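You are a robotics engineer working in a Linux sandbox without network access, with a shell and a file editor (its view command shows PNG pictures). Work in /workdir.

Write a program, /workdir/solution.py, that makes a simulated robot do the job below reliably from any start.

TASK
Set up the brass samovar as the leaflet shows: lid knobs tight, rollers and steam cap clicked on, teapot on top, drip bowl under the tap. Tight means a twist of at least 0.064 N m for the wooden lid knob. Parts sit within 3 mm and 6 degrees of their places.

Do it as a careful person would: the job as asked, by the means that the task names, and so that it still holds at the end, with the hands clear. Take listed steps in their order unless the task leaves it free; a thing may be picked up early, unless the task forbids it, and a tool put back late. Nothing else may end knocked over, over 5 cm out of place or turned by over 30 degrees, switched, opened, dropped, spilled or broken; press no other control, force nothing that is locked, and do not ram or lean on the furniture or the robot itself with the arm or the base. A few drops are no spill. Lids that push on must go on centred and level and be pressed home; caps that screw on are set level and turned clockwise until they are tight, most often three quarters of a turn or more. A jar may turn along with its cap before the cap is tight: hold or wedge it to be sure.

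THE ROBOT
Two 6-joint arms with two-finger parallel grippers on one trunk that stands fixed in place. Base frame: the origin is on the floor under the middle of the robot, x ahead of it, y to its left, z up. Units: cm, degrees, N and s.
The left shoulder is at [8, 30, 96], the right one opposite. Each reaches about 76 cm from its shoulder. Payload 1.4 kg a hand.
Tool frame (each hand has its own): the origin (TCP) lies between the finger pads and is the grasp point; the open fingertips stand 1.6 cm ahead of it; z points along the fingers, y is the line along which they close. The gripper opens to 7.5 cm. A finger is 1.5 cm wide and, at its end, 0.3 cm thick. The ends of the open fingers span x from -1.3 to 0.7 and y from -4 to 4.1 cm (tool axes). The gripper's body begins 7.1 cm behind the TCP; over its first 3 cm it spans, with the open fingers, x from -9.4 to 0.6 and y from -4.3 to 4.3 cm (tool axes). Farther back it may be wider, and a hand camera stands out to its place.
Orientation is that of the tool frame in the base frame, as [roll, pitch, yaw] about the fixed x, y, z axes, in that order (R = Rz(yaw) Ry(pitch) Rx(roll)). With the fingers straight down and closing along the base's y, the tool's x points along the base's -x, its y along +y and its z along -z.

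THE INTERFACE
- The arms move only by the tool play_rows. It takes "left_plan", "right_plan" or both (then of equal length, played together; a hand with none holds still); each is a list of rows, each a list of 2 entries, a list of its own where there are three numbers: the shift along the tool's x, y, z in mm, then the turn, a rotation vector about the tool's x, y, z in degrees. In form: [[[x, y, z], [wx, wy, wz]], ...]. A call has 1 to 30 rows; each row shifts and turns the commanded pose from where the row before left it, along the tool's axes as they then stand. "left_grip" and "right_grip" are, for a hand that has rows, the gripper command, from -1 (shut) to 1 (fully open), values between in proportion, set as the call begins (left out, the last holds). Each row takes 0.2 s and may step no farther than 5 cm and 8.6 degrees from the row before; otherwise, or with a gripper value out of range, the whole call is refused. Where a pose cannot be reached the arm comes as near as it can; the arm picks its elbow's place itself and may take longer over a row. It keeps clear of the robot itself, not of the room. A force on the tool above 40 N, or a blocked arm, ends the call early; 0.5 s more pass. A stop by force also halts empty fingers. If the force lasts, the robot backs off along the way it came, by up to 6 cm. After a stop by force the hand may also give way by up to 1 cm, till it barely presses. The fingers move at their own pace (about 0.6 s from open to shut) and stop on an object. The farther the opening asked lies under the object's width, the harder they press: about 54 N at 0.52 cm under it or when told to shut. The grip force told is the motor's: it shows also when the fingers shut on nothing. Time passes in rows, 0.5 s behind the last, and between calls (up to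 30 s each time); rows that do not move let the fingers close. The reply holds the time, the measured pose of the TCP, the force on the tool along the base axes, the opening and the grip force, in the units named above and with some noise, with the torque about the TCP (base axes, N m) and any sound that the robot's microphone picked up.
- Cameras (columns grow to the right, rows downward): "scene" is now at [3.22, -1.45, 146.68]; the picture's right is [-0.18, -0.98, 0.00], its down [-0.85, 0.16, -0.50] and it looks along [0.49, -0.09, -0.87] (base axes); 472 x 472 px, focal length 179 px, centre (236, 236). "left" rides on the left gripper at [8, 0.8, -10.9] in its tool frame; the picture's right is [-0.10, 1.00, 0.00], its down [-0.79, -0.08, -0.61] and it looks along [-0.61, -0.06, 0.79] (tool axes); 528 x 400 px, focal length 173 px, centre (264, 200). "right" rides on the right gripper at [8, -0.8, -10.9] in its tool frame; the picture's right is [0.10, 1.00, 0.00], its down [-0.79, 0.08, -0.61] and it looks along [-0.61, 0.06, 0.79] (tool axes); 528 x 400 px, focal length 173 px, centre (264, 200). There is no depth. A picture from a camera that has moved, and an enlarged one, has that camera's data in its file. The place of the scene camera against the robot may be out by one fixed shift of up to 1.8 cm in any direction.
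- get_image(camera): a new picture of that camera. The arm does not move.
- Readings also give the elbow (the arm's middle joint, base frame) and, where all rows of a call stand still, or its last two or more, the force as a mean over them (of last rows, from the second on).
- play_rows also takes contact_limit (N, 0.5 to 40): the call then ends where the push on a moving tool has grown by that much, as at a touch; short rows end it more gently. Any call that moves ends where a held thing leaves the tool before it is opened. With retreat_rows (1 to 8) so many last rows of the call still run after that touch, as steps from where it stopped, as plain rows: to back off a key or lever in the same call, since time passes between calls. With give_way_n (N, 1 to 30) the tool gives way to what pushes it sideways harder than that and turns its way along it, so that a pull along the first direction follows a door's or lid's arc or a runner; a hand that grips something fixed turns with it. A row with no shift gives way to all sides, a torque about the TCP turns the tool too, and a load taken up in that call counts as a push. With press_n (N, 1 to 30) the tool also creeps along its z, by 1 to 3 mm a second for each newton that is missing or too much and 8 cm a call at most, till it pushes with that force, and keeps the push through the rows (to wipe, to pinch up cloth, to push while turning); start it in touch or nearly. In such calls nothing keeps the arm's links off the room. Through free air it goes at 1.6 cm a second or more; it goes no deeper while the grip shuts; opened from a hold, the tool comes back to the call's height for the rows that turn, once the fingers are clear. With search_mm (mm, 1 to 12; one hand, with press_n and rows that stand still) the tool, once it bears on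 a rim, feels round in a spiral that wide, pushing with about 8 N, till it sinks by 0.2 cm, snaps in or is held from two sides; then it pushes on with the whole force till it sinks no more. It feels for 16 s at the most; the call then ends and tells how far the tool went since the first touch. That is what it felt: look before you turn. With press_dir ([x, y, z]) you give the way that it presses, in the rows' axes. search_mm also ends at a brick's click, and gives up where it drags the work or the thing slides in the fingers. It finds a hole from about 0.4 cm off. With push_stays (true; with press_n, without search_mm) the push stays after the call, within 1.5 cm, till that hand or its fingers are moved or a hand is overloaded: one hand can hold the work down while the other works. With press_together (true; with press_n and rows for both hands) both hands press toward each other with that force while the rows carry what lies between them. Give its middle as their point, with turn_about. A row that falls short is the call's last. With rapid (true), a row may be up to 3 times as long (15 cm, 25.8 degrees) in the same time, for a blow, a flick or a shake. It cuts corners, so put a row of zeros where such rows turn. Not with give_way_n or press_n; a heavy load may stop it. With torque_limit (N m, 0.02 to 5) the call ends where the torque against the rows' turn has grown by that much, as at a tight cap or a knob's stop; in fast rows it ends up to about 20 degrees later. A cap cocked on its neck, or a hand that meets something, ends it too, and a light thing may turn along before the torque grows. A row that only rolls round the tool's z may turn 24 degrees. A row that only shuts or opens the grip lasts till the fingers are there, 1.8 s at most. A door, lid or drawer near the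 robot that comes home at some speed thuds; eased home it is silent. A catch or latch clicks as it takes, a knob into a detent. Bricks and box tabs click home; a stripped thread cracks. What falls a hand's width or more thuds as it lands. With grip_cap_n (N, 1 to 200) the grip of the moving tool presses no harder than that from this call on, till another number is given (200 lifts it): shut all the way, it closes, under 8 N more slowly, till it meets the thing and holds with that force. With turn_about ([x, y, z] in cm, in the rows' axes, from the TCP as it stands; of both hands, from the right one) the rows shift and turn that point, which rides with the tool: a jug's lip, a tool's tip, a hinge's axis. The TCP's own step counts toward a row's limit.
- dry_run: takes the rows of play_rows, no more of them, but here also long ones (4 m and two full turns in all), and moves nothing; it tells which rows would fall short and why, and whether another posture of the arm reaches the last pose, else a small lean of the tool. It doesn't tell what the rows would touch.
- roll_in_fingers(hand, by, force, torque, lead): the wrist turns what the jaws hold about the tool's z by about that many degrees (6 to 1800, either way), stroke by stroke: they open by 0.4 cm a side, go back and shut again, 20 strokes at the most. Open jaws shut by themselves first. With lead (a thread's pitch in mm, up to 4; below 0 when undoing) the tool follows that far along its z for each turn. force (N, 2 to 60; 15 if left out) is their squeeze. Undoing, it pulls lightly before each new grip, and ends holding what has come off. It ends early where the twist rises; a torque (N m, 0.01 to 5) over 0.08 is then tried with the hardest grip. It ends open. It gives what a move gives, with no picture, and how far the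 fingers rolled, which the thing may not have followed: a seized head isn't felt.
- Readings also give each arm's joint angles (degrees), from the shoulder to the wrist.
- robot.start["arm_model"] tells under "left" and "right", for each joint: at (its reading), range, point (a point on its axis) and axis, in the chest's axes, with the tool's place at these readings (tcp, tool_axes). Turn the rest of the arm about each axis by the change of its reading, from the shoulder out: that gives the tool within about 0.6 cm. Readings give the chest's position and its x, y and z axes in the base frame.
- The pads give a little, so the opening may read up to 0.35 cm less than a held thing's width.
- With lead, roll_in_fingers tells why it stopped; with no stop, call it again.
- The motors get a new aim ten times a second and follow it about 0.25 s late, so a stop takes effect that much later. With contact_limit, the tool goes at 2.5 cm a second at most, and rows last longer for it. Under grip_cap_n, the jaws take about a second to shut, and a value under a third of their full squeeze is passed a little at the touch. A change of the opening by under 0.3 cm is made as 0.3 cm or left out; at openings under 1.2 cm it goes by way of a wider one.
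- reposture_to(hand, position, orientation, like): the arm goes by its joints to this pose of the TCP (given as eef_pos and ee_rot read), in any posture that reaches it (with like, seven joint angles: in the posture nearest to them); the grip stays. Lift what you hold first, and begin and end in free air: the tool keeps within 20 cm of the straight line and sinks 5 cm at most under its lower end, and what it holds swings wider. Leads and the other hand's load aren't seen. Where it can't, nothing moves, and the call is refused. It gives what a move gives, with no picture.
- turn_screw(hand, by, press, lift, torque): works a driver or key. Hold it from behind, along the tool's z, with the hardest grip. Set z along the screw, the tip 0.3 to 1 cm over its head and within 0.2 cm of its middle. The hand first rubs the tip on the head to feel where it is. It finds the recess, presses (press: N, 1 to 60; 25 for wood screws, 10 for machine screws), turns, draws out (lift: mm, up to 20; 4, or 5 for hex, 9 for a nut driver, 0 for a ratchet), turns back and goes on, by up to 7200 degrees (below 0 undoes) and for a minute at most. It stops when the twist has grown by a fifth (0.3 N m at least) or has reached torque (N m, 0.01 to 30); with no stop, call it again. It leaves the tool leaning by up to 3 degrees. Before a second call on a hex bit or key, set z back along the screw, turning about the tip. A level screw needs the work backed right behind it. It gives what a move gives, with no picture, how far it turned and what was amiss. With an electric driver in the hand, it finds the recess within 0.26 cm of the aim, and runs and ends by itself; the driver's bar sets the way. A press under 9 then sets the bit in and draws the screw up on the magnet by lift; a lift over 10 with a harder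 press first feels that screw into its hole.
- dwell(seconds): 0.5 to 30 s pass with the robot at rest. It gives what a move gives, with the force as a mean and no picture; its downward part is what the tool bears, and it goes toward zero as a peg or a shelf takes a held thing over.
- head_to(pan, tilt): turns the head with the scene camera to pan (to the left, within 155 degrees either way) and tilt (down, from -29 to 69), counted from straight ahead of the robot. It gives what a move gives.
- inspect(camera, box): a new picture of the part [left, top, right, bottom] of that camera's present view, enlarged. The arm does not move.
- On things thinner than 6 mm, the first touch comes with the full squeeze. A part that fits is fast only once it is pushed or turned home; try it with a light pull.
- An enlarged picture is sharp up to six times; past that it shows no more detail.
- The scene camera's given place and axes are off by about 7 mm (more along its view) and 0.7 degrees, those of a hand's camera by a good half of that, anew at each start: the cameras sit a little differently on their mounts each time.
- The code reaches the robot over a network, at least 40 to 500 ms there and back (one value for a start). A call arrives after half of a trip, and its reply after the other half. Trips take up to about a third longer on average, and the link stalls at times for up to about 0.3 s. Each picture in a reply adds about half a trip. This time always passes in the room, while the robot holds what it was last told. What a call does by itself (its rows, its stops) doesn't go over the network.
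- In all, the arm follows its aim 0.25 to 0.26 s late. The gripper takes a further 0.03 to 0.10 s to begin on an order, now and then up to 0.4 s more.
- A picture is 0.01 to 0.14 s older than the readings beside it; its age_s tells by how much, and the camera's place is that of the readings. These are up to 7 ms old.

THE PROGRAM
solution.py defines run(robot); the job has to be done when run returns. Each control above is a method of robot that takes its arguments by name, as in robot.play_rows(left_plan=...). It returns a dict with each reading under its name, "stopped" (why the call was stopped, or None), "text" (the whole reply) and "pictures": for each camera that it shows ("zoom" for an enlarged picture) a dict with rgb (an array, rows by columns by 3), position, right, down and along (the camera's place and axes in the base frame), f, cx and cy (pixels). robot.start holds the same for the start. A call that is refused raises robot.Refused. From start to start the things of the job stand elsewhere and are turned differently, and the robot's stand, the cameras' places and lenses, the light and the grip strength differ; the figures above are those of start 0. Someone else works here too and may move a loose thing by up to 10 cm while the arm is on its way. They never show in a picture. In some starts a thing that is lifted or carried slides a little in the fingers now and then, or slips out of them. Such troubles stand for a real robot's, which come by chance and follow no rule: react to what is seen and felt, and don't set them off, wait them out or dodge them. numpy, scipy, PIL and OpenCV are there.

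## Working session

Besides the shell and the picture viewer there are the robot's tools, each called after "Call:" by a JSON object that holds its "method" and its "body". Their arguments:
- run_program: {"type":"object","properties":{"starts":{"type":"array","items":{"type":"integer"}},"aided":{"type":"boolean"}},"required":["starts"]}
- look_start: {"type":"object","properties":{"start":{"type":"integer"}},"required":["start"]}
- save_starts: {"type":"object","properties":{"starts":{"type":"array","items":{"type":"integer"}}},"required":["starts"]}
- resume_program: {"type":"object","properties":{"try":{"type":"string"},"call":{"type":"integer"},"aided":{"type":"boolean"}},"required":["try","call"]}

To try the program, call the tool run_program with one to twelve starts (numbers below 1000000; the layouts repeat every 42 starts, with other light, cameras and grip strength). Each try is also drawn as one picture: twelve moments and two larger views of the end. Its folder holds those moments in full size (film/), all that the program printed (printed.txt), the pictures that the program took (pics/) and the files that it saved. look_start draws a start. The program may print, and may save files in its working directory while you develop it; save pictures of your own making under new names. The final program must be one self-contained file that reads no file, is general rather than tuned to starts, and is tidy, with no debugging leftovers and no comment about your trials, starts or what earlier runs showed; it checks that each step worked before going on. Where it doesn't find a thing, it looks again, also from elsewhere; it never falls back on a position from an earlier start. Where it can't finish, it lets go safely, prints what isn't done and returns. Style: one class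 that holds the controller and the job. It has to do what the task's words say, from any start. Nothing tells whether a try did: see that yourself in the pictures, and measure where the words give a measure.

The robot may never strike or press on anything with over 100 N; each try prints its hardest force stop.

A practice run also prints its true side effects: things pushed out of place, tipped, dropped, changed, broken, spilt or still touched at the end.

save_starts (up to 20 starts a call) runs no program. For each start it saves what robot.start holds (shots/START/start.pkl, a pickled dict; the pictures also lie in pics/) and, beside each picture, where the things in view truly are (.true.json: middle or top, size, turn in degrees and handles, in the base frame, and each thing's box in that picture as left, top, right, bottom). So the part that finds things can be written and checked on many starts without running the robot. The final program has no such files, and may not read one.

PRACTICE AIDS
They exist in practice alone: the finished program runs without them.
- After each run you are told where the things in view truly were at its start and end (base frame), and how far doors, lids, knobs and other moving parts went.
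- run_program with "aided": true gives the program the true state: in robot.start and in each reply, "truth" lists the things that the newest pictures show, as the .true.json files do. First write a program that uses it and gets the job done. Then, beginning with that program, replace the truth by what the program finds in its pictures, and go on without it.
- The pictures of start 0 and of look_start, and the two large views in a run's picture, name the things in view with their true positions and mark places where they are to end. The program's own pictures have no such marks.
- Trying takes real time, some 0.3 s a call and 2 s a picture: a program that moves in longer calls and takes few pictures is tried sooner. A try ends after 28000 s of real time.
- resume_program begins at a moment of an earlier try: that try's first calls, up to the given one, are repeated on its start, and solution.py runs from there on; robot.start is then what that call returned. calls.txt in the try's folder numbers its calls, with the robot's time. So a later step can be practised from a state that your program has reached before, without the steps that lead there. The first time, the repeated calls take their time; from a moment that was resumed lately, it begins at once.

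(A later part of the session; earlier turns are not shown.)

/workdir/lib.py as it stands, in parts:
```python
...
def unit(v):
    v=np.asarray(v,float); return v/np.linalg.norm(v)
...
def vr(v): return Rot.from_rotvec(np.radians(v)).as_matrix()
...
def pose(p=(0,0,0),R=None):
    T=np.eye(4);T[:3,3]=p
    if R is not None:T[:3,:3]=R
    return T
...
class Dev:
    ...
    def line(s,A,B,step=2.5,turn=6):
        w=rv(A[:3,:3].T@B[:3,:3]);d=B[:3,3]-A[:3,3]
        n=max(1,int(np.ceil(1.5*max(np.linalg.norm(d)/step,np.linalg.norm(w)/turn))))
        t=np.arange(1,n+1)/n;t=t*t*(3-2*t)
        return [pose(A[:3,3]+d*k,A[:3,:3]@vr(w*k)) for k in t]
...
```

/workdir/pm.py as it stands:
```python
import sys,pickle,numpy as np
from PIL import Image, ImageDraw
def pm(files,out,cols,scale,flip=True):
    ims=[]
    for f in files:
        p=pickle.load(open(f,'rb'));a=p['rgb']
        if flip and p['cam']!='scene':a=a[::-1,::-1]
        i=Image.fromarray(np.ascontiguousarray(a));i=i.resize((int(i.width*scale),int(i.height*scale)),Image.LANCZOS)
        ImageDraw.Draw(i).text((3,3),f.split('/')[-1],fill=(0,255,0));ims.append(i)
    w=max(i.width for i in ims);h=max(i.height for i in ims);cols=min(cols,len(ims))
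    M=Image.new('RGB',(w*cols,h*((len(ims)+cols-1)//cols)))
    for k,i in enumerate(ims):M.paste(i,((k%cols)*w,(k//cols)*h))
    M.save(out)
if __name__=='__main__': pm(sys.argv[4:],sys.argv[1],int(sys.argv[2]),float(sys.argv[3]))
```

View /workdir/tmp/a.png

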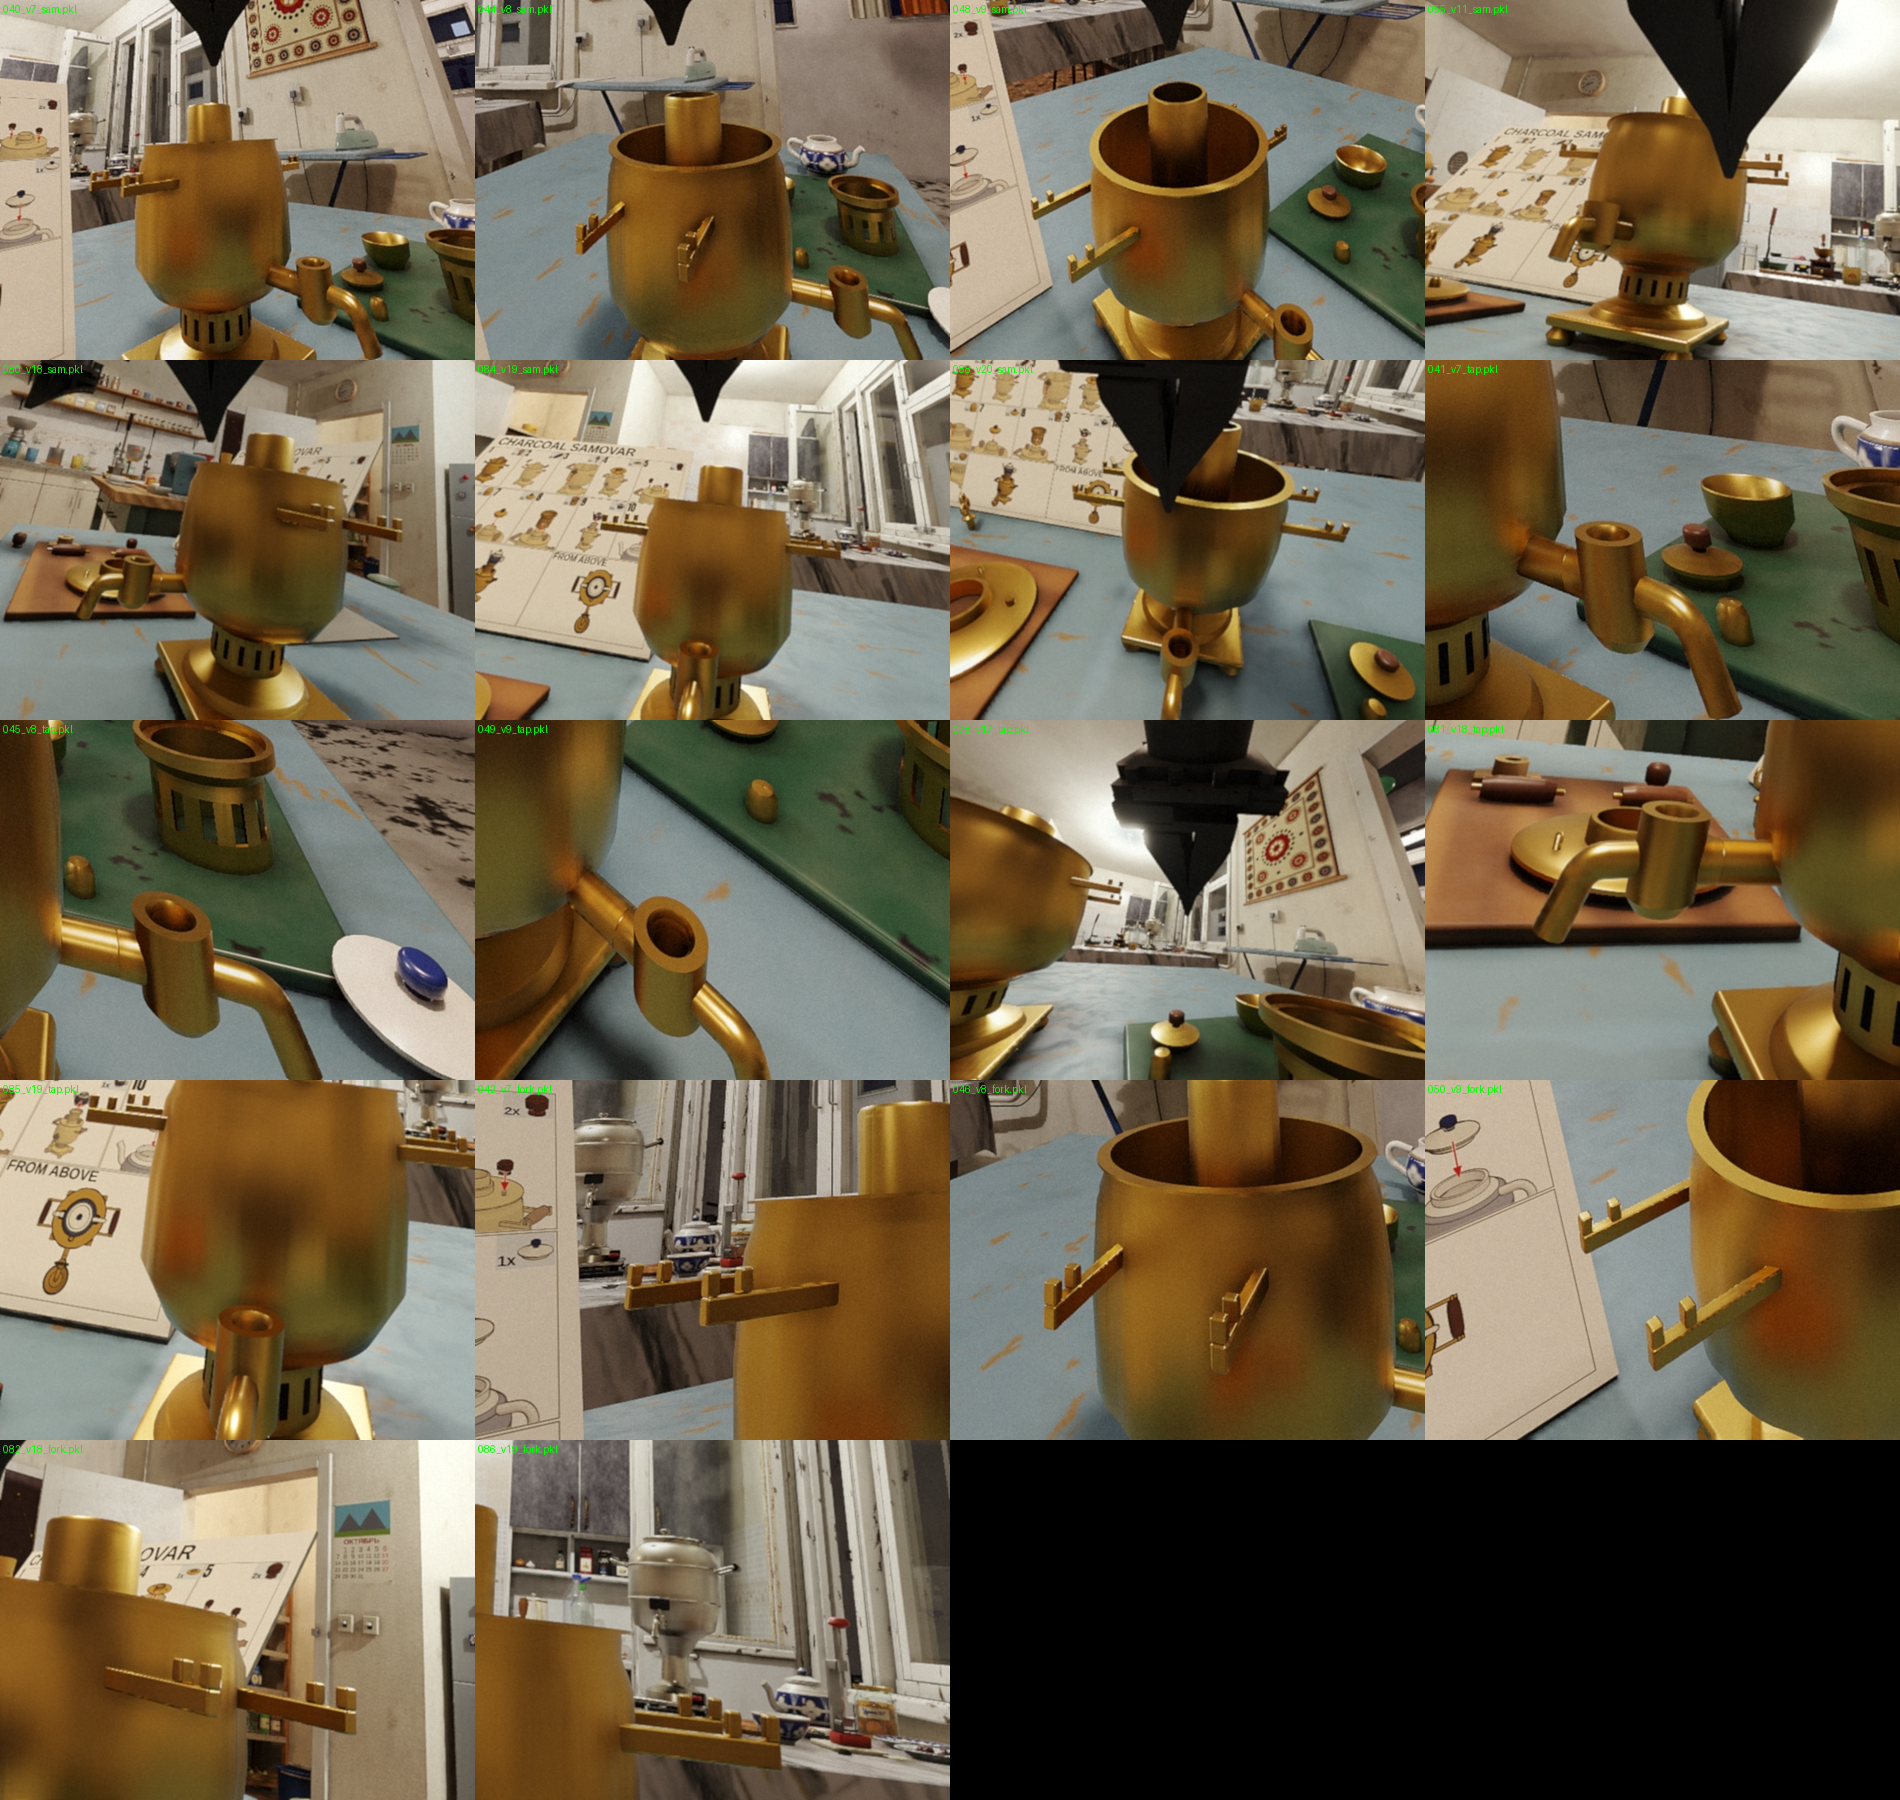

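View /workdir/tmp/b.png

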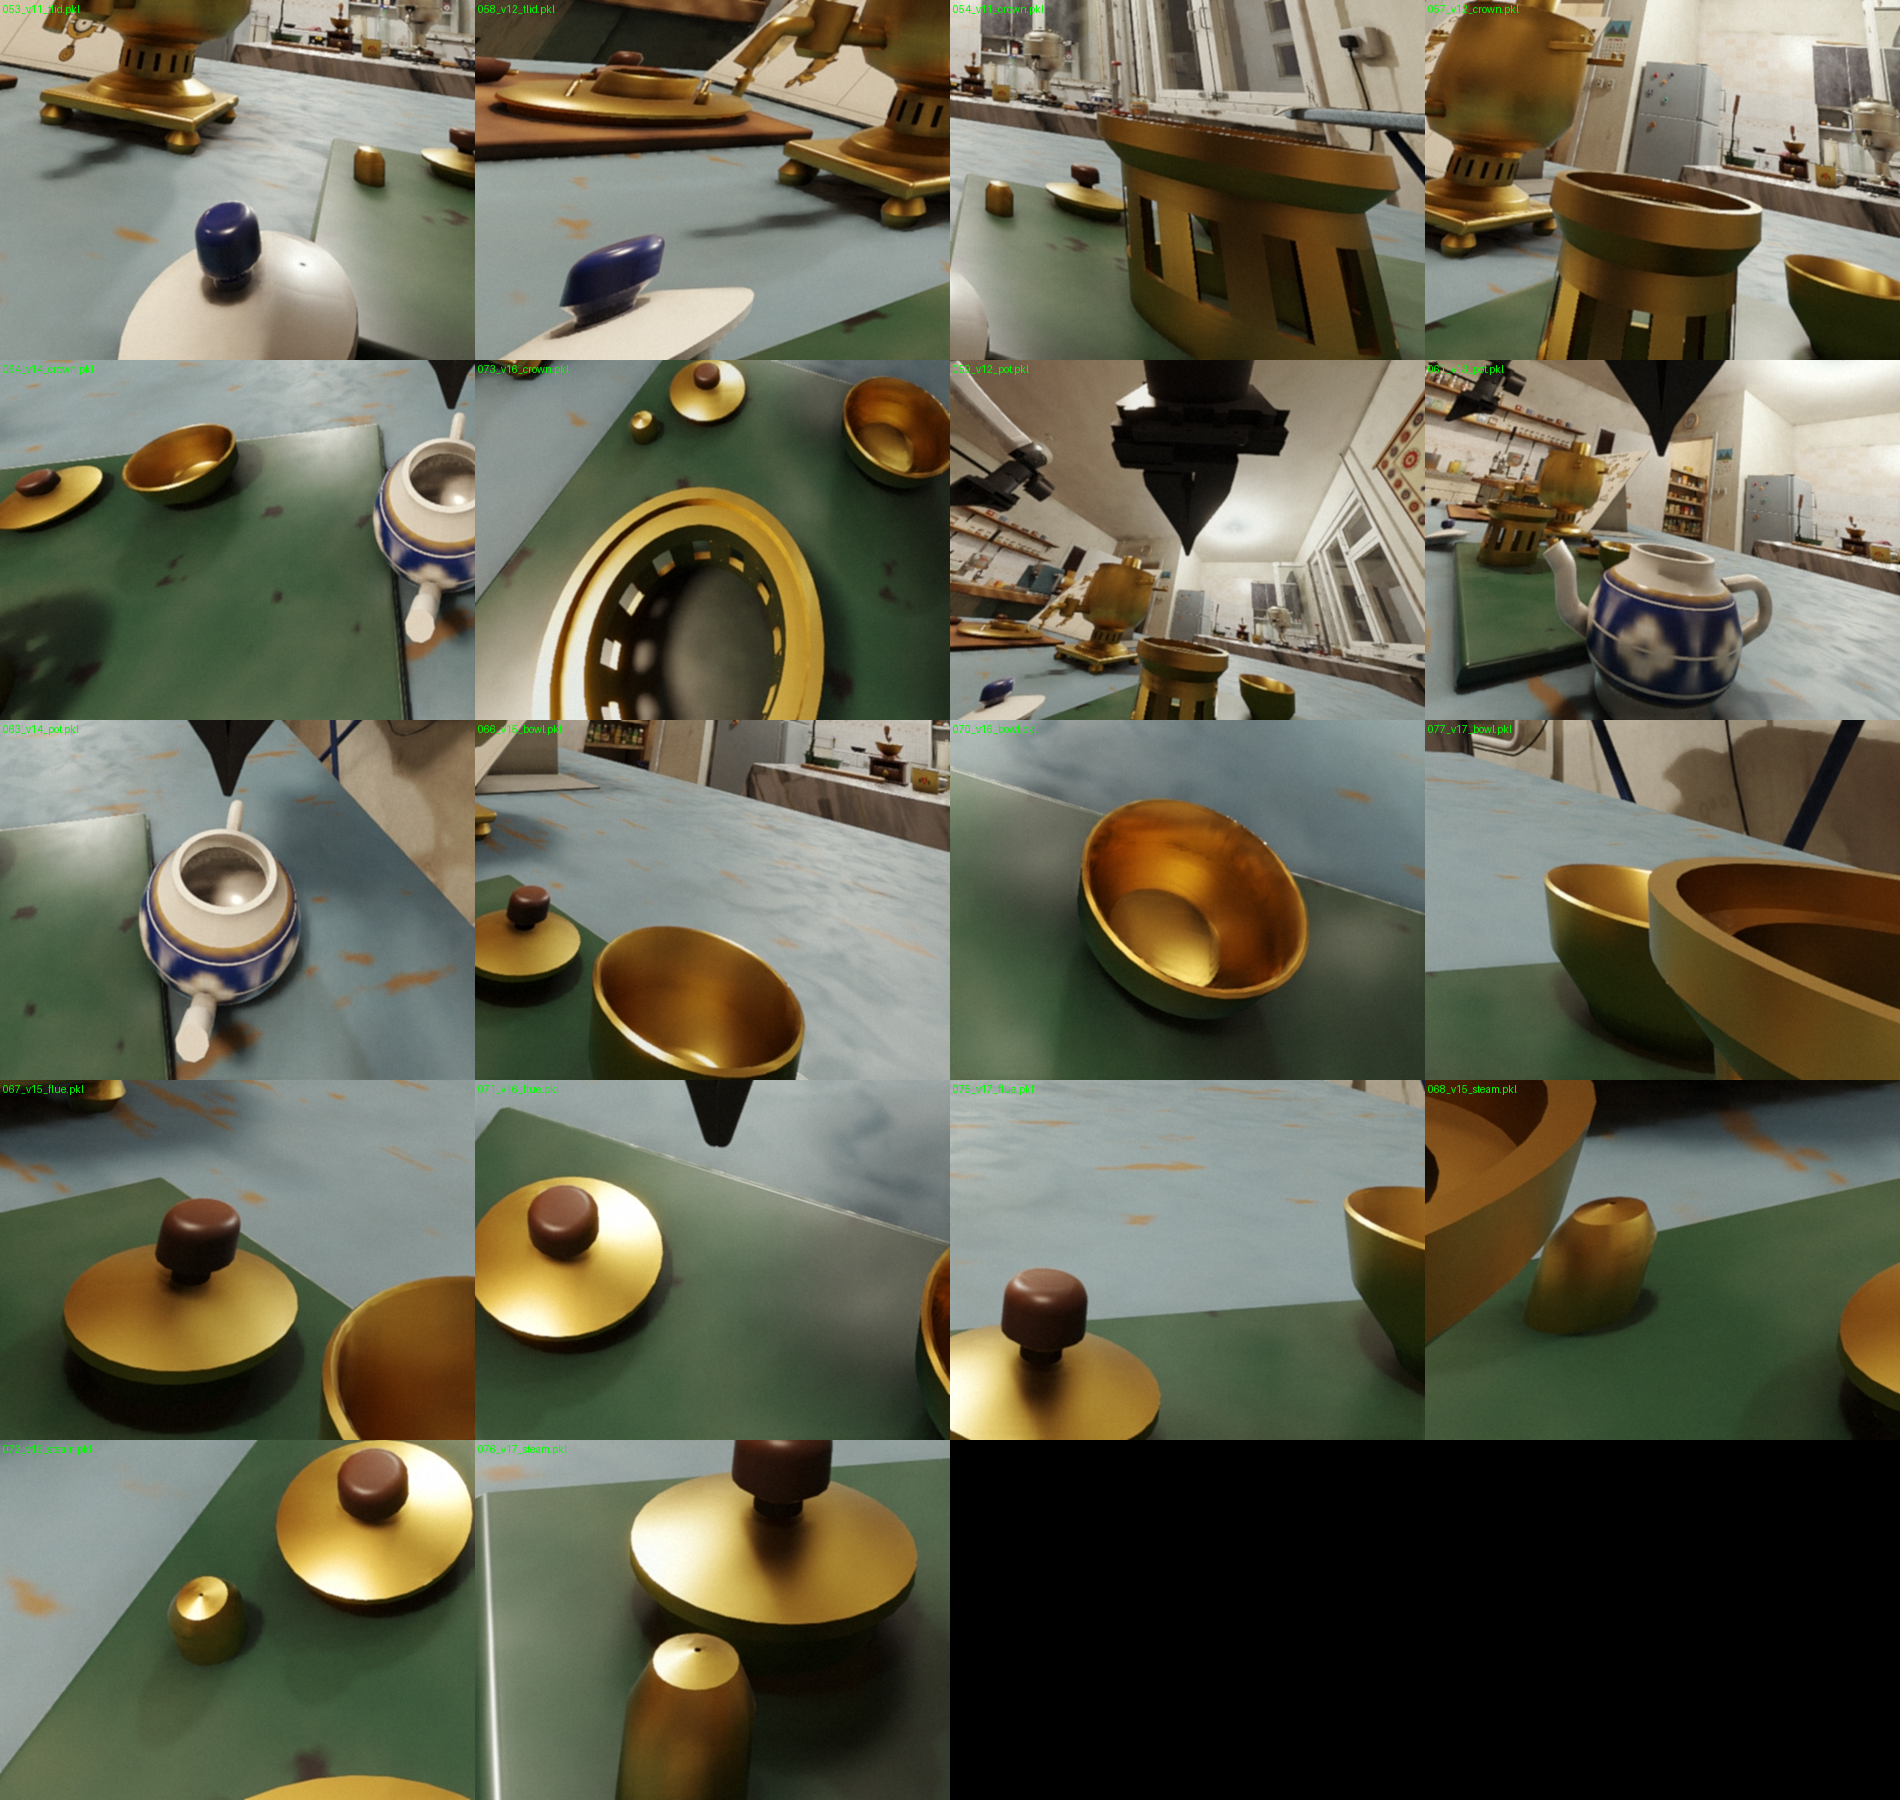

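```bash
cd /workdir
cat > ba.py <<'EOF'
import sys,glob
from lib import *
from scipy.optimize import least_squares
from scipy.sparse import lil_matrix
def campose(p): 
    U,_,Vt=np.linalg.svd(np.c_[p['right'],p['down'],p['along']]);return pose(p['position'],U@Vt)
run=sys.argv[1]
P=[pickle.load(open(f,'rb')) for f in sorted(glob.glob(run+'/[0-9]*.pkl'))]
groups={}
for p in P: groups.setdefault('scene' if p['cam']=='scene' else p['tag'].split('_')[0],[]).append(p)
names=list(groups);sift=cv2.SIFT_create(contrastThreshold=0.015,enable_precise_upscale=True)
F=[]
for n in names:
    R,D,S=[],[],[]
    for p in groups[n]:
        g=cv2.cvtColor(p['rgb'],cv2.COLOR_RGB2GRAY)
        k,d=sift.detectAndCompute(g,None)
        if d is None: continue
        uv=np.array([a.pt for a in k])+.5
        R.append((uv-[p['cx'],p['cy']])/p['f']);D.append(np.sqrt(d/d.sum(1,keepdims=True)));S.append(np.full(len(k),1/p['f']))
    F.append((np.vstack(R),np.vstack(D).astype(np.float32),np.concatenate(S)))
C0=[campose(groups[n][0]) for n in names]
M=[]
bf=cv2.BFMatcher()
for i in range(len(names)):
    for j in range(i):
        m=[a for a,b in bf.knnMatch(F[i][1],F[j][1],k=2) if a.distance<.78*b.distance]
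        if len(m)<14: continue
        a=np.array([x.queryIdx for x in m]);b=np.array([x.trainIdx for x in m])
        ra=np.c_[F[i][0][a],np.ones(len(a))];rb=np.c_[F[j][0][b],np.ones(len(b))]
        ok=np.linalg.norm(ra-rb,axis=1)>.05
        wa=ra@C0[i][:3,:3].T;wb=rb@C0[j][:3,:3].T;wa/=np.linalg.norm(wa,axis=1)[:,None];wb/=np.linalg.norm(wb,axis=1)[:,None]
        t=unit(C0[i][:3,3]-C0[j][:3,3]);ok&=np.abs(np.cross(wa,wb)@t)<.15
        if ok.sum()<12: continue
        a,b,ra,rb=a[ok],b[ok],ra[ok],rb[ok]
        E,inl=cv2.findEssentialMat(ra[:,:2],rb[:,:2],np.eye(3),cv2.RANSAC,.999,.004)
        if inl is None or inl.sum()<12: continue
        k=inl.ravel()>0
        M.append((i,j,ra[k],rb[k],np.hypot(F[i][2][a[k]],F[j][2][b[k]])))
print(len(M),'pairs',{n:sum(len(m[2]) for m in M if i in m[:2]) for i,n in enumerate(names)})
def cams(x): return [pose(c[:3,3]+v[:3],vr(v[3:])@c[:3,:3]) for c,v in zip(C0,x.reshape(-1,6))]
def res(x):
    C=cams(x);out=[]
    for i,j,ra,rb,s in M:
        t=C[i][:3,3]-C[j][:3,3];Ex=C[i][:3,:3].T@np.array([[0,-t[2],t[1]],[t[2],0,-t[0]],[-t[1],t[0],0]])@C[j][:3,:3]
        la=rb@Ex.T;lb=ra@Ex
        out.append((ra*la).sum(1)/np.sqrt((la[:,:2]**2).sum(1)+(lb[:,:2]**2).sum(1))/s*2)
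    w=np.tile([.1,.1,.1,.02,.02,.02],len(C0));w[:6]=[1,1,1,1,1,1]
    return np.concatenate(out+[x*w])
x=np.zeros(6*len(names))
for sc in (30,8,2,1): x=least_squares(res,x,loss='cauchy',f_scale=sc,max_nfev=15).x
print('median',np.median(np.abs(res(x))))
for n,v in zip(names,x.reshape(-1,6)):
    p=groups[n][0];print(n,p['cam'],v,np.delete(p['read'].get(p['cam']+'_joint angles',[0]*7),2))
pickle.dump(dict(zip(names,cams(x))),open(run+'/ba.pk','wb'))
EOF
time python3 ba.py runs/006_start0
```

```text
135 pairs {'scene': 367, 'v0': 1240, 'v1': 645, 'v2': 1049, 'v3': 722, 'v4': 152, 'v5': 1704, 'v6': 328, 'v7': 1147, 'v8': 480, 'v9': 801, 'v10': 150, 'v11': 1022, 'v12': 680, 'v13': 344, 'v14': 52, 'v15': 375, 'v16': 93, 'v17': 788, 'v18': 401, 'v19': 1516, 'v20': 854}
median 0.2513705226429296
scene scene [ 2.84 -0.72 -0.52  1.83  0.47  0.11] [0 0 0 0 0 0]
v0 left [ 2.2  -1.35  2.51 -2.31  2.8   0.77] [-16.7   4.3 170.5 -55.6  58.5 -16.3]
v1 left [ 1.56 -1.11  2.04 -1.14  4.27  1.66] [-13.2  19.8 121.9  23.1  32.2 -72.9]
v2 left [ 1.79 -1.35  1.75 -2.03  3.97  0.29] [-12.6  30.1 120.5 -35.1  42.9 -20.1]
v3 left [ 2.81 -1.16  1.13 -1.36  1.74  1.36] [ 11.3  42.9  87.    2.2 115.7  21.9]
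v4 left [ 2.04 -2.43 -1.06  1.03 -2.06  4.28] [10.8 56.  57.1 73.9 89.3 11.1]
v5 left [ 2.24 -1.01  1.77 -1.41  2.73 -0.06] [ 30.9  19.  149.6 -60.4 111.1   7.4]
v6 left [ 2.75 -1.36  1.27 -0.07  2.41  2.29] [ 23.2  39.6  79.9  42.3 100.1  27.4]
v7 left [ 1.94 -1.01  1.52 -0.7   4.21  0.18] [ 33.8   4.7 137.8 -36.7  82.9  -1.9]
v8 left [ 1.75 -1.3   1.06 -0.24  5.02  0.78] [ 19.3  27.3  84.1  17.5  50.3 -27.6]
v9 left [ 2.62 -1.53  1.04 -0.28  3.87  1.61] [35.5 27.4 67.4 41.9 87.6 -2.1]
v10 left [ -4.34 -13.84  -2.76   6.3   -3.41   4.27] [ 1.9  9.7 93.5 81.3 89.5  1.2]
v11 right [ 1.6   0.04  1.49  0.35 -1.32 -1.82] [ 24.1  11.3 164.9 -62.2 100.    4.3]
v12 right [ 1.56 -0.69  1.44 -0.72 -1.02 -1.95] [-18.7  11.7 169.1 -75.4  50.3  -9.8]
v13 right [ 1.35 -1.31 -0.38 -2.36  0.68  1.25] [ -52.5   50.    74.7   75.    19.8 -111.1]
v14 right [-4.43  0.41 -0.74 -1.81  0.4  -0.68] [-28.2  38.7  78.4  46.3  88.1  -5.6]
v15 right [ 1.85 -0.67  0.44 -1.24 -0.78 -1.78] [-17.5  25.  121.3 -18.9  45.5 -28.9]
v16 right [ 0.23  0.19 -3.81  1.91 -3.1  -1.34] [  1.2  46.8  67.5  57.3  88.1 -10.1]
v17 right [ 1.48 -0.47  1.05 -0.17 -0.83 -1.47] [ 20.5  20.9 133.7 -32.1 130.1  22.5]
v18 right [ 1.84 -0.22  0.66 -0.52 -1.41 -1.39] [ -0.8  11.9 125.7  -3.6  34.5 -39. ]
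v19 right [ 1.85  0.06  1.61  0.99 -1.   -1.79] [ 46.1  -1.4 141.6 -25.6 128.4  16. ]
v20 right [ 1.88  0.01  0.1  -0.1  -1.79 -0.03] [28.9 40.  64.4 54.5 98.7 22.2]
real	1m2.725s
user	1m35.508s
sys	0m1.104s
```

```bash
mkdir -p /workdir/src && cd /workdir && cat > src/a_geom.py <<'EOF'
"""Sets up a brass samovar as its leaflet shows, with two arms and three cameras.

Every part has a shape model whose edges are fitted to the pictures. That gives the true pose of
the parts and of the hands, which the arms' own readings miss by millimetres and degrees.
Units are cm, degrees and N; poses are 4x4 matrices in the base frame unless told otherwise.
"""
import itertools

import cv2
import numpy as np
from scipy.spatial import ConvexHull
from scipy.spatial.transform import Rotation

X, Y, Z = np.eye(3)
inv, norm = np.linalg.inv, np.linalg.norm


# ---------------------------------------------------------------- geometry

def unit(v):
    v = np.asarray(v, float)
    return v / (norm(v, axis=-1, keepdims=True) + 1e-12)


def turn(vector):
    """Rotation matrix of a rotation vector in degrees."""
    return cv2.Rodrigues(np.radians(np.asarray(vector, float)))[0]


def rotvec(R):
    return np.degrees(Rotation.from_matrix(R[:3, :3]).as_rotvec())


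def pose(position=(0, 0, 0), R=None):
    T = np.eye(4)
    T[:3, 3] = position
    if R is not None:
        T[:3, :3] = R
    return T


def upright(position, yaw=0):
    return pose(position, turn(Z * yaw))


def shifted(T, shift):
    return pose(T[:3, 3] + shift, T[:3, :3])


def turned(T, vector, pivot):
    R = turn(vector)
    return pose(pivot + R @ (T[:3, 3] - pivot), R @ T[:3, :3])


def apply(T, points):
    return np.asarray(points, float) @ T[:3, :3].T + T[:3, 3]


def heading(v):
    return np.degrees(np.arctan2(v[1], v[0]))


def wrap(angle, period=360):
    return (angle + period / 2) % period - period / 2


def angle_between(a, b):
    return np.degrees(np.arctan2(norm(np.cross(a, b)), np.dot(a, b)))


def swing(a, b):
    """The smallest rotation vector that takes direction a to b."""
    return unit(np.cross(a, b)) * angle_between(a, b)


def across(axis):
    """Two unit vectors square to the axis and to each other."""
    a = unit(np.cross(axis, X if abs(axis[0]) < 0.8 else Y))
    return a, np.cross(axis, a)


def twist(T):
    return np.r_[T[:3, 3], rotvec(T)]


def untwist(v):
    return pose(v[:3], turn(v[3:]))


def adjoint(T):
    """Takes a small twist in the axes of T to the parent's axes."""
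    R, A = T[:3, :3], np.zeros((6, 6))
    A[:3, :3] = A[3:, 3:] = R
    A[:3, 3:] = np.radians(np.cross(T[:3, 3], R.T).T)
    return A

EOF
cat > src/b_shape.py <<'EOF'

# ---------------------------------------------------------------- shapes

class Shape:
    """A solid made of turned pieces and convex blocks; it tells where its edges show."""

    def __init__(self, spacing, colour=None):
        self.spacing, self.colour = spacing, colour
        self.cones, self.blocks = np.zeros((0, 9)), []
        self.creases, self.sides = np.zeros((0, 14)), np.zeros((0, 16))
        self.hull_points = np.zeros((0, 3))

    def _count(self, length):
        return int(np.ceil(length / self.spacing))

    def lathe(self, profile, at=(0, 0, 0), axis=Z, rims=True):
        """A turned piece. The profile of (radius, height) runs up the outside, then inward."""
        profile, at, axis = np.array(profile, float), np.array(at, float), unit(axis)
        steps = np.diff(profile, axis=0)
        normals = unit(steps[:, ::-1] * [1, -1])
        e1, e2 = across(axis)
        for (r, h), step, n in zip(profile, steps, normals):
            rise = step[1] if abs(step[1]) > 1e-3 else 1e-3
            self.cones = np.vstack([self.cones, np.r_[at + h * axis, axis, rise, r, step[0] / rise]])
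            if n[0] > 0.05:
                count = self._count(norm(step))
                rows = [np.r_[at + (h + k * step[1]) * axis, axis, r + k * step[0], n, step, side, 0, 0, 0, 0]
                        for k in (np.arange(count) + 0.5) / count for side in (-1, 1)]
                self.sides = np.vstack([self.sides, rows])
        for (r, h), n1, n2 in zip(profile[1:], normals, normals[1:]):
            if not rims or n1[0] * n2[1] - n1[1] * n2[0] <= 0:
                continue
            angles = np.linspace(0, 2 * np.pi, max(12, self._count(2 * np.pi * r)), endpoint=False)
            out = np.outer(np.cos(angles), e1) + np.outer(np.sin(angles), e2)
            rows = np.c_[at + h * axis + r * out, np.cross(axis, out), n1[0] * out + n1[1] * axis,
                         n2[0] * out + n2[1] * axis, np.full(len(out), n1 @ n2 < 0.72), np.zeros(len(out))]
            self.creases = np.vstack([self.creases, rows])
        ring = np.array([np.cos(a) * e1 + np.sin(a) * e2 for a in np.arange(8) * np.pi / 4])
        self.hull_points = np.vstack([self.hull_points] + [at + h * axis + r * ring for r, h in profile])
        return self

    def tube(self, points, radii):
        points = np.array(points, float)
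        radii = np.broadcast_to(radii, len(points))
        for a, b, ra, rb in zip(points, points[1:], radii, radii[1:]):
            self.lathe([(ra, 0), (rb, norm(b - a))], a, b - a, rims=False)
        return self

    def block(self, points, edges=True):
        """The convex hull of the points."""
        points = np.array(points, float)
        hull = ConvexHull(points)
        self.blocks.append(np.unique(hull.equations.round(5), axis=0))
        self.hull_points = np.vstack([self.hull_points, points])
        pairs = [(i, j) for i, near in enumerate(hull.neighbors) for j in near if j > i]
        for i, j in pairs if edges else []:
            n1, n2 = hull.equations[[i, j], :3]
            a, b = points[np.intersect1d(hull.simplices[i], hull.simplices[j])]
            count = self._count(norm(b - a))
            if n1 @ n2 < 0.999:
                rows = [np.r_[a + k * (b - a), unit(b - a), n1, n2, n1 @ n2 < 0.72, 0]
                        for k in (np.arange(count) + 0.5) / count]
                self.creases = np.vstack([self.creases, rows])
        return self

    def box(self, xs, ys, zs, edges=True):
        return self.block(list(itertools.product(xs, ys, zs)), edges)

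    def edges(self, eye):
        """Points, tangents and outward normals of the edges that face the eye, and which are outlines."""
        c, s = self.creases, self.sides
        facing = [((eye - c[:, :3]) * c[:, k:k + 3]).sum(1) > 0 for k in (6, 9)]
        outline = facing[0] != facing[1]
        shown = outline | (facing[0] & (c[:, 12] > 0))
        axis, to_eye = s[:, 3:6], eye - s[:, :3]
        height = (to_eye * axis).sum(1)
        level = to_eye - height[:, None] * axis
        cos = (s[:, 7] * s[:, 6] - s[:, 8] * height) / (s[:, 7] * norm(level, axis=1) + 1e-9)
        sin = np.sqrt(np.clip(1 - cos ** 2, 0, 1)) * s[:, 11]
        out = cos[:, None] * unit(level) + sin[:, None] * np.cross(axis, unit(level))
        keep = np.r_[shown, np.abs(cos) < 0.98]
        self.last = keep
        self.every = np.vstack([c[:, :3], s[:, :3] + s[:, 6:7] * out])
        return (self.every[keep],
                np.vstack([c[:, 3:6], unit(s[:, 9:10] * out + s[:, 10:11] * axis)])[keep],
                np.vstack([unit(c[:, 6:9] + c[:, 9:12]), s[:, 7:8] * out + s[:, 8:9] * axis])[keep],
                np.r_[outline, np.ones(len(s), bool)][keep])

    def hides(self, eye, points):
        """Which of the points the solid hides from the eye."""
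        hidden = np.zeros(len(points), bool)
        middle = (self.hull_points.min(0) + self.hull_points.max(0)) / 2
        reach = norm(self.hull_points - middle, axis=1).max() * 1.09
        rays = points - eye
        along = np.clip(rays @ (middle - eye) / (rays ** 2).sum(1), 0, 1)
        near = norm(eye + along[:, None] * rays - middle, axis=1) < reach
        rays, hit = rays[near], np.zeros(near.sum(), bool)
        if not len(rays):
            return hidden
        with np.errstate(divide='ignore', invalid='ignore'):
            if len(self.cones):
                offset, axis = eye - self.cones[:, :3], self.cones[:, 3:6]
                rise, radius, slope = self.cones[:, 6:].T
                h0, dh = (offset * axis).sum(1), rays @ axis.T
                r0, dr = radius + slope * h0, slope * dh
                a = (rays ** 2).sum(1)[:, None] - dh ** 2 - dr ** 2
                b = rays @ offset.T - h0 * dh - r0 * dr
                root = np.sqrt(b * b - a * ((offset ** 2).sum(1) - h0 ** 2 - r0 ** 2))
                for t in ((-b - root) / a, (-b + root) / a):
                    k = (h0 + t * dh) / rise
                    hit |= ((t > 0) & (t < 1) & (k >= 0) & (k <= 1)).any(1)
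            for planes in self.blocks:
                rate = rays @ planes[:, :3].T + 1e-12
                t = -(planes[:, :3] @ eye + planes[:, 3]) / rate
                hit |= np.where(rate < 0, t, 0).max(1).clip(0) < np.where(rate > 0, t, 1).min(1).clip(None, 1)
        hidden[near] = hit
        return hidden

EOF
cat > src/d_fit.py <<'EOF'

# ---------------------------------------------------------------- fitting shapes to pictures

class Frame:
    """A pose that a fit may adjust: of a thing, a hand or a camera, carried by its parent."""

    def __init__(self, T, shape=None, parent=None):
        self.T, self.shape, self.parent = T.copy(), shape, parent

    @property
    def world(self):
        return self.T if self.parent is None else self.parent.world @ self.T

    def carried_by(self, frame):
        return frame is self or (self.parent is not None and self.parent.carried_by(frame))


class Picture:
    """One picture, the frame of its camera, and the things whose edges or bulk show in it."""

    def __init__(self, data, camera, things=(), screens=()):
        self.rgb, self.f = data['rgb'], data['f']
        self.centre = np.array([data['cx'], data['cy']]) - 0.5
        self.size = np.array(self.rgb.shape[1::-1])
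        self.camera, self.things, self.screens = camera, list(things), list(screens)
        smooth = cv2.GaussianBlur(self.rgb.astype(np.float32), (0, 0), 0.9)
        gx, gy = (cv2.Sobel(smooth, cv2.CV_32F, *d, scale=1 / 8) for d in ((1, 0), (0, 1)))
        self.tensor = np.dstack([(gx * gx).sum(2), (gx * gy).sum(2), (gy * gy).sum(2)])
        self.grain = 3 + 2 * np.sqrt(np.median((self.tensor[..., 0] + self.tensor[..., 2])[::4, ::4]))
        self.smooth, self.maps = smooth, {}

    def project(self, points):
        local = apply(inv(self.camera.world), points)
        return local[..., :2] / np.maximum(local[..., 2:], 1e-3) * self.f + self.centre, local[..., 2]

    def ray(self, pixel):
        return self.camera.world[:3, :3] @ unit(np.r_[(np.asarray(pixel) - self.centre) / self.f, 1])

    def holds(self, pixels, border=2):
        return ((pixels > border) & (pixels < self.size - 1 - border)).all(-1)

    def hidden(self, points, but=None):
        hidden, eye = np.zeros(len(points), bool), self.camera.world[:3, 3]
        for thing in dict.fromkeys(self.things + self.screens):
            if thing is not but and len(points):
                local = inv(thing.world)
                hidden |= thing.shape.hides(apply(local, eye), apply(local, points))
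        return hidden

    def edges(self, thing):
        """The thing's visible edge points: place, pixel, outward pixel normal, depth, outline or not."""
        T, eye = thing.world, self.camera.world[:3, 3]
        points, tangents, normals, outline = thing.shape.edges(apply(inv(T), eye))
        points, tangents, normals = apply(T, points), tangents @ T[:3, :3].T, normals @ T[:3, :3].T
        pixels, depth = self.project(points)
        along = self.project(points + 0.01 * tangents)[0] - pixels
        keep = self.holds(pixels) & (depth > 2) & (norm(along, axis=1) * depth > 0.002 * self.f)
        index = np.flatnonzero(keep)
        index = index[~self.hidden(points[index] + 0.03 * normals[index])]
        # One point for every few pixels is enough.
        index = index[np.unique((pixels[index] // 3) @ [1, 1000], return_index=True)[1]]
        self.last = np.flatnonzero(thing.shape.last)[index]
        side = unit(along[index, ::-1] * [1, -1])
        outward = self.project(points[index] + 0.01 * normals[index])[0] - pixels[index]
        side *= np.where((side * outward).sum(1) < 0, -1, 1)[:, None]
        return points[index], pixels[index], side, depth[index], outline[index]

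    def _strength(self, tensor, normals):
        xx, xy, yy = np.moveaxis(tensor, -1, 0)
        nx, ny = normals[..., 0], normals[..., 1]
        square = np.maximum(xx * nx * nx + 2 * xy * nx * ny + yy * ny * ny, 0)
        return np.maximum(np.sqrt(square) - 1.5 * np.sqrt(np.maximum(xx + yy - square, 0)), 0)

    def peaks(self, pixels, normals, span):
        """Edge peaks along each normal: their offsets in pixels and their weights from 0 to 1."""
        steps = np.arange(-span - 1, span + 2)
        grid = (pixels[:, None] + steps[:, None] * normals[:, None]).astype(np.float32)
        g = self._strength(cv2.remap(self.tensor, grid, None, cv2.INTER_LINEAR), normals[:, None])
        left, mid, right = g[:, :-2], g[:, 1:-1], g[:, 2:]
        offsets = steps[1:-1] + np.clip(0.5 * (right - left) / (2 * mid - left - right + 1e-6), -0.5, 0.5)
        return offsets, np.where((mid >= left) & (mid > right), mid ** 2 / (mid ** 2 + self.grain ** 2), 0)

    def edge_maps(self, slack):
        """Edge weight in each of 12 directions, spread by the slack in pixels."""
        slack = int(round(slack))
        if slack not in self.maps:
            maps = []
            for angle in np.arange(12) * np.pi / 12:
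                g = self._strength(self.tensor, np.array([np.cos(angle), np.sin(angle)], np.float32))
                g = g * g / (g * g + (1.5 * self.grain) ** 2)
                if slack:
                    g = cv2.dilate(g, cv2.getStructuringElement(cv2.MORPH_ELLIPSE, (2 * slack + 1,) * 2))
                    g = cv2.GaussianBlur(g, (0, 0), 0.6 * slack)
                maps.append(g - 0.6 * cv2.blur(g, (8 * slack + 15,) * 2))
            self.maps[slack] = np.array(maps, np.float32)
        return self.maps[slack]

    def support(self, thing, within=1.5):
        """How well the picture bears out the thing's edges, from 0 to 1, and how many were tried."""
        _, pixels, normals, depth, outline = self.edges(thing)
        if not len(pixels):
            return 0.0, 0
        within = np.maximum(within, 0.03 * self.f / depth)[:, None]
        offsets, weights = self.peaks(pixels, normals, int(within.max()) + 2)
        best = (weights * np.exp(-0.5 * (offsets / within) ** 2)).max(1)
        return float(np.average(best, weights=np.where(outline, 1, 0.4))), len(pixels)


def information(sigmas):
    sigmas = np.asarray(sigmas, float)
    return inv(sigmas) if sigmas.ndim == 2 else np.diag(1 / np.maximum(sigmas, 1e-3) ** 2)


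def fit(pictures, free, slacks=(0.3, 0.12, 0.05), priors=None):
    """Adjusts the free frames till the things' edges lie on those in the pictures.

    free maps each frame to its doubt: six standard deviations along and about its own axes, or a
    covariance. Each slack, in cm, is how far from the model a round looks for edges.
    Returns the covariance of each free frame.
    """
    frames = list(free)
    priors = {f: (priors or {}).get(f, f.T).copy() for f in frames}
    prior = np.zeros((6 * len(frames),) * 2)
    for i, frame in enumerate(frames):
        prior[6 * i:6 * i + 6, 6 * i:6 * i + 6] = information(free[frame])
    normal = prior
    for slack in slacks:
        terms, adjoints = [], [adjoint(f.world) for f in frames]
        for picture in pictures:
            for thing in picture.things:
                signs = [thing.carried_by(f) - picture.camera.carried_by(f) for f in frames]
                points, pixels, normals, depth, outline = picture.edges(thing) if any(signs) else [[]] * 5
                if len(points) < 4:
                    continue
                slope = np.c_[normals, -(normals * (pixels - picture.centre)).sum(1) / picture.f]
                slope = (slope * (picture.f / depth)[:, None]) @ picture.camera.world[:3, :3].T
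                rows = np.c_[slope, np.radians(np.cross(points, slope))]
                width = np.clip(slack * picture.f / depth, 0.9, 20)
                noise = np.hypot(0.5, 0.02 * picture.f / depth) * np.sqrt(np.maximum(len(points) / 40, 1))
                terms.append((np.hstack([s * rows @ A for s, A in zip(signs, adjoints)]), width,
                              np.where(outline, 1, 0.5) / noise ** 2,
                              *picture.peaks(pixels, normals, int(2.5 * width.max()) + 1)))
        drift = np.concatenate([twist(inv(priors[f]) @ f.T) for f in frames])
        step = np.zeros(len(prior))
        for narrowing in (1, 1, 1, 0.8, 0.65, 0.5, 0.5):
            normal, pull = prior.copy(), -prior @ drift
            for J, width, trust, offsets, weights in terms:
                width = np.maximum(width * narrowing, 0.8)
                likely = weights * np.exp(-0.5 * ((offsets - (J @ step)[:, None]) / width[:, None]) ** 2)
                total = likely.sum(1)
                target = (likely ** 2 * offsets).sum(1) / ((likely ** 2).sum(1) + 1e-30)
                w = trust * total / (total + 0.25)
                normal += J.T @ (J * w[:, None])
                pull += J.T @ (w * target)
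            step = np.linalg.solve(normal, pull)
        for i, frame in enumerate(frames):
            frame.T = frame.T @ untwist(step[6 * i:6 * i + 6])
    covariance = inv(normal)
    return {f: covariance[6 * i:6 * i + 6, 6 * i:6 * i + 6] for i, f in enumerate(frames)}


def sweep(pictures, frame, moves, slack):
    """Scores each of many small moves (4x4, base frame) of a frame by the edges in the pictures."""
    scores, total = np.zeros(len(moves)), 1e-9
    for picture in pictures:
        for thing in picture.things:
            sign = thing.carried_by(frame) - picture.camera.carried_by(frame)
            points, _, normals, depth, outline = picture.edges(thing) if sign else [[]] * 5
            if len(points) < 4:
                continue
            pick = np.unique(np.linspace(0, len(points) - 1, 150).astype(int))
            weights = np.where(outline[pick], 1, 0.5) * (len(points) / len(pick)) ** 0.5
            maps = picture.edge_maps(np.clip(slack * picture.f / np.median(depth), 0, 10))
            bins = np.round(np.arctan2(normals[pick, 1], normals[pick, 0]) * 12 / np.pi).astype(int) % 12
            M = (inv(picture.camera.world) @ (moves if sign > 0 else inv(moves))).astype(np.float32)
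            local = M[:, :3, :3] @ points[pick].T.astype(np.float32) + M[:, :3, 3:]
            scale = picture.f / np.maximum(local[:, 2], 0.5)
            u, v = ((local[:, k] * scale + picture.centre[k] + 0.5).astype(int) for k in (0, 1))
            inside = (u >= 0) & (v >= 0) & (u < picture.size[0]) & (v < picture.size[1])
            scores += (maps[bins, v * inside, u * inside] * inside) @ weights
            total += weights.sum()
    return scores / total


def grid_moves(T, extents, steps):
    """Moves (base frame) that shift and turn a pose through a grid in its own axes."""
    axes = [np.arange(-int(e / s + 1e-6), int(e / s + 1e-6) + 1) * s for e, s in zip(extents, steps)]
    grid = np.stack(np.meshgrid(*axes, indexing='ij'), -1).reshape(-1, 6)
    moves = np.tile(np.eye(4), (len(grid), 1, 1))
    moves[:, :3, :3] = Rotation.from_rotvec(np.radians(grid[:, 3:])).as_matrix()
    moves[:, :3, 3] = grid[:, :3]
    return T @ moves @ inv(T)


def snap(pictures, frame, moves, slack):
    """Makes the best of the moves."""
    scores = sweep(pictures, frame, moves, slack)
    world = frame.world
    frame.T = frame.T @ inv(world) @ moves[scores.argmax()] @ world
    return scores.max()

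EOF
cat > dv.py <<'EOF'
"""dev helpers on top of src/*"""
import glob,pickle,os,sys,time
def _load(files):
    for f in files: exec(compile(open(f).read(),f,'exec'),globals())
_load(sorted(glob.glob('/workdir/src/[a-d]*.py')))
np.set_printoptions(precision=2,suppress=True,linewidth=170)
from PIL import Image,ImageDraw
def campose(p):
    U,_,Vt=np.linalg.svd(np.c_[p['right'],p['down'],p['along']]);return pose(p['position'],U@Vt)
def overlay(pic,scale=1.5,label='',flip=False,things=None):
    im=cv2.resize(pic.rgb,None,fx=scale,fy=scale,interpolation=cv2.INTER_CUBIC)
    for t in (things or pic.things):
        _,px,n,_,o=pic.edges(t)
        for p,k in zip(px,o):
            cv2.circle(im,tuple(np.round(((p+.5)*scale-.5)*16).astype(int)),14,(0,255,0) if k else (255,0,255),-1,cv2.LINE_AA,4)
    if flip: im=np.ascontiguousarray(im[::-1,::-1])
    cv2.putText(im,label,(3,14),0,.45,(255,255,0),1,cv2.LINE_AA)
    return im
def sheet(ims,cols,out='/workdir/tmp/a.png'):
    w=max(i.shape[1] for i in ims);h=max(i.shape[0] for i in ims);cols=min(cols,len(ims))
    M=np.zeros((h*((len(ims)+cols-1)//cols),w*cols,3),np.uint8)
    for k,i in enumerate(ims): M[(k//cols)*h:(k//cols)*h+i.shape[0],(k%cols)*w:(k%cols)*w+i.shape[1]]=i
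    Image.fromarray(M).save(out)
def ortho(pic,origin,eu,ev,ur,vr,px=700,step=1.0,label=''):
    """picture resampled on the plane origin+u*eu+v*ev with a grid"""
    s=px/max(ur[1]-ur[0],vr[1]-vr[0]);u=np.arange(ur[0],ur[1],1/s);v=np.arange(vr[1],vr[0],-1/s)
    P=np.asarray(origin)+u[None,:,None]*np.asarray(eu)+v[:,None,None]*np.asarray(ev)
    im=cv2.remap(pic.rgb,pic.project(P)[0].astype(np.float32),None,cv2.INTER_CUBIC);g=im.copy()
    for a in np.arange(np.ceil(ur[0]/step),ur[1]/step)*step:
        x=int(round((a-ur[0])*s));cv2.line(g,(x,0),(x,im.shape[0]),(0,255,255));cv2.putText(im,f'{a:g}',(x+1,im.shape[0]-3),0,.35,(0,255,0));cv2.putText(g,f'{a:g}',(x+1,im.shape[0]-3),0,.35,(0,255,0))
    for a in np.arange(np.ceil(vr[0]/step),vr[1]/step)*step:
        y=int(round((vr[1]-a)*s));cv2.line(g,(0,y),(im.shape[1],y),(0,255,255));cv2.putText(im,f'{a:g}',(1,y-1),0,.35,(0,255,0));cv2.putText(g,f'{a:g}',(1,y-1),0,.35,(0,255,0))
    im=cv2.addWeighted(im,.7,g,.3,0);cv2.putText(im,label,(30,14),0,.45,(255,255,0),1,cv2.LINE_AA)
    return im
EOF
cat > m0.py <<'EOF'
from dv import *
run='runs/006_start0'
files=sorted(glob.glob(run+'/[0-9]*.pkl'))
P={os.path.basename(f)[:-4]:pickle.load(open(f,'rb')) for f in files}
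grp=lambda k:'scene' if P[k]['cam']=='scene' else k.split('_')[1]
if __name__=='__main__':
  board=Shape(.8).box((-10,10),(-14,14),(0,1))
  lid=Shape(.4).lathe([(0,.3),(6.6,.3),(6.6,.55),(2.5,1.1),(2.5,2.4),(2.2,2.4),(2.2,0.3)])
  things=[Frame(upright((48.5,19.5,74)),board),Frame(upright((47.9,-34.8,74),-2),board)]
  cam=Frame(campose(P['000_map']))
  pics=[Picture(P[k],cam,things) for k in P if grp(k)=='scene' and k!='000_map']
  t=time.time()
  snap(pics,cam,grid_moves(cam.T,[3,3,2,0,0,0],[.4,.4,1,1,1,1]),.3)
  fit(pics,{cam:[2,2,2,1,1,1],things[1]:[.03,.03,0,0,0,.3]},(.5,.3,.15,.07))
  print(time.time()-t,cam.T[:3,3]-P['000_map']['position'],rotvec(cam.T@inv(campose(P['000_map']))),things[1].T[:3,3])
  sheet([overlay(p,1.2) for p in pics[0:12:2]],3)
  pickle.dump(cam.T,open('tmp/scenecam.pk','wb'))
EOF
python3 m0.py
```

```text
0.6759417057037354 [-1.48  1.48 -1.63] [ 0.27 -1.33  0.49] [ 47.86 -35.    74.  ]
```

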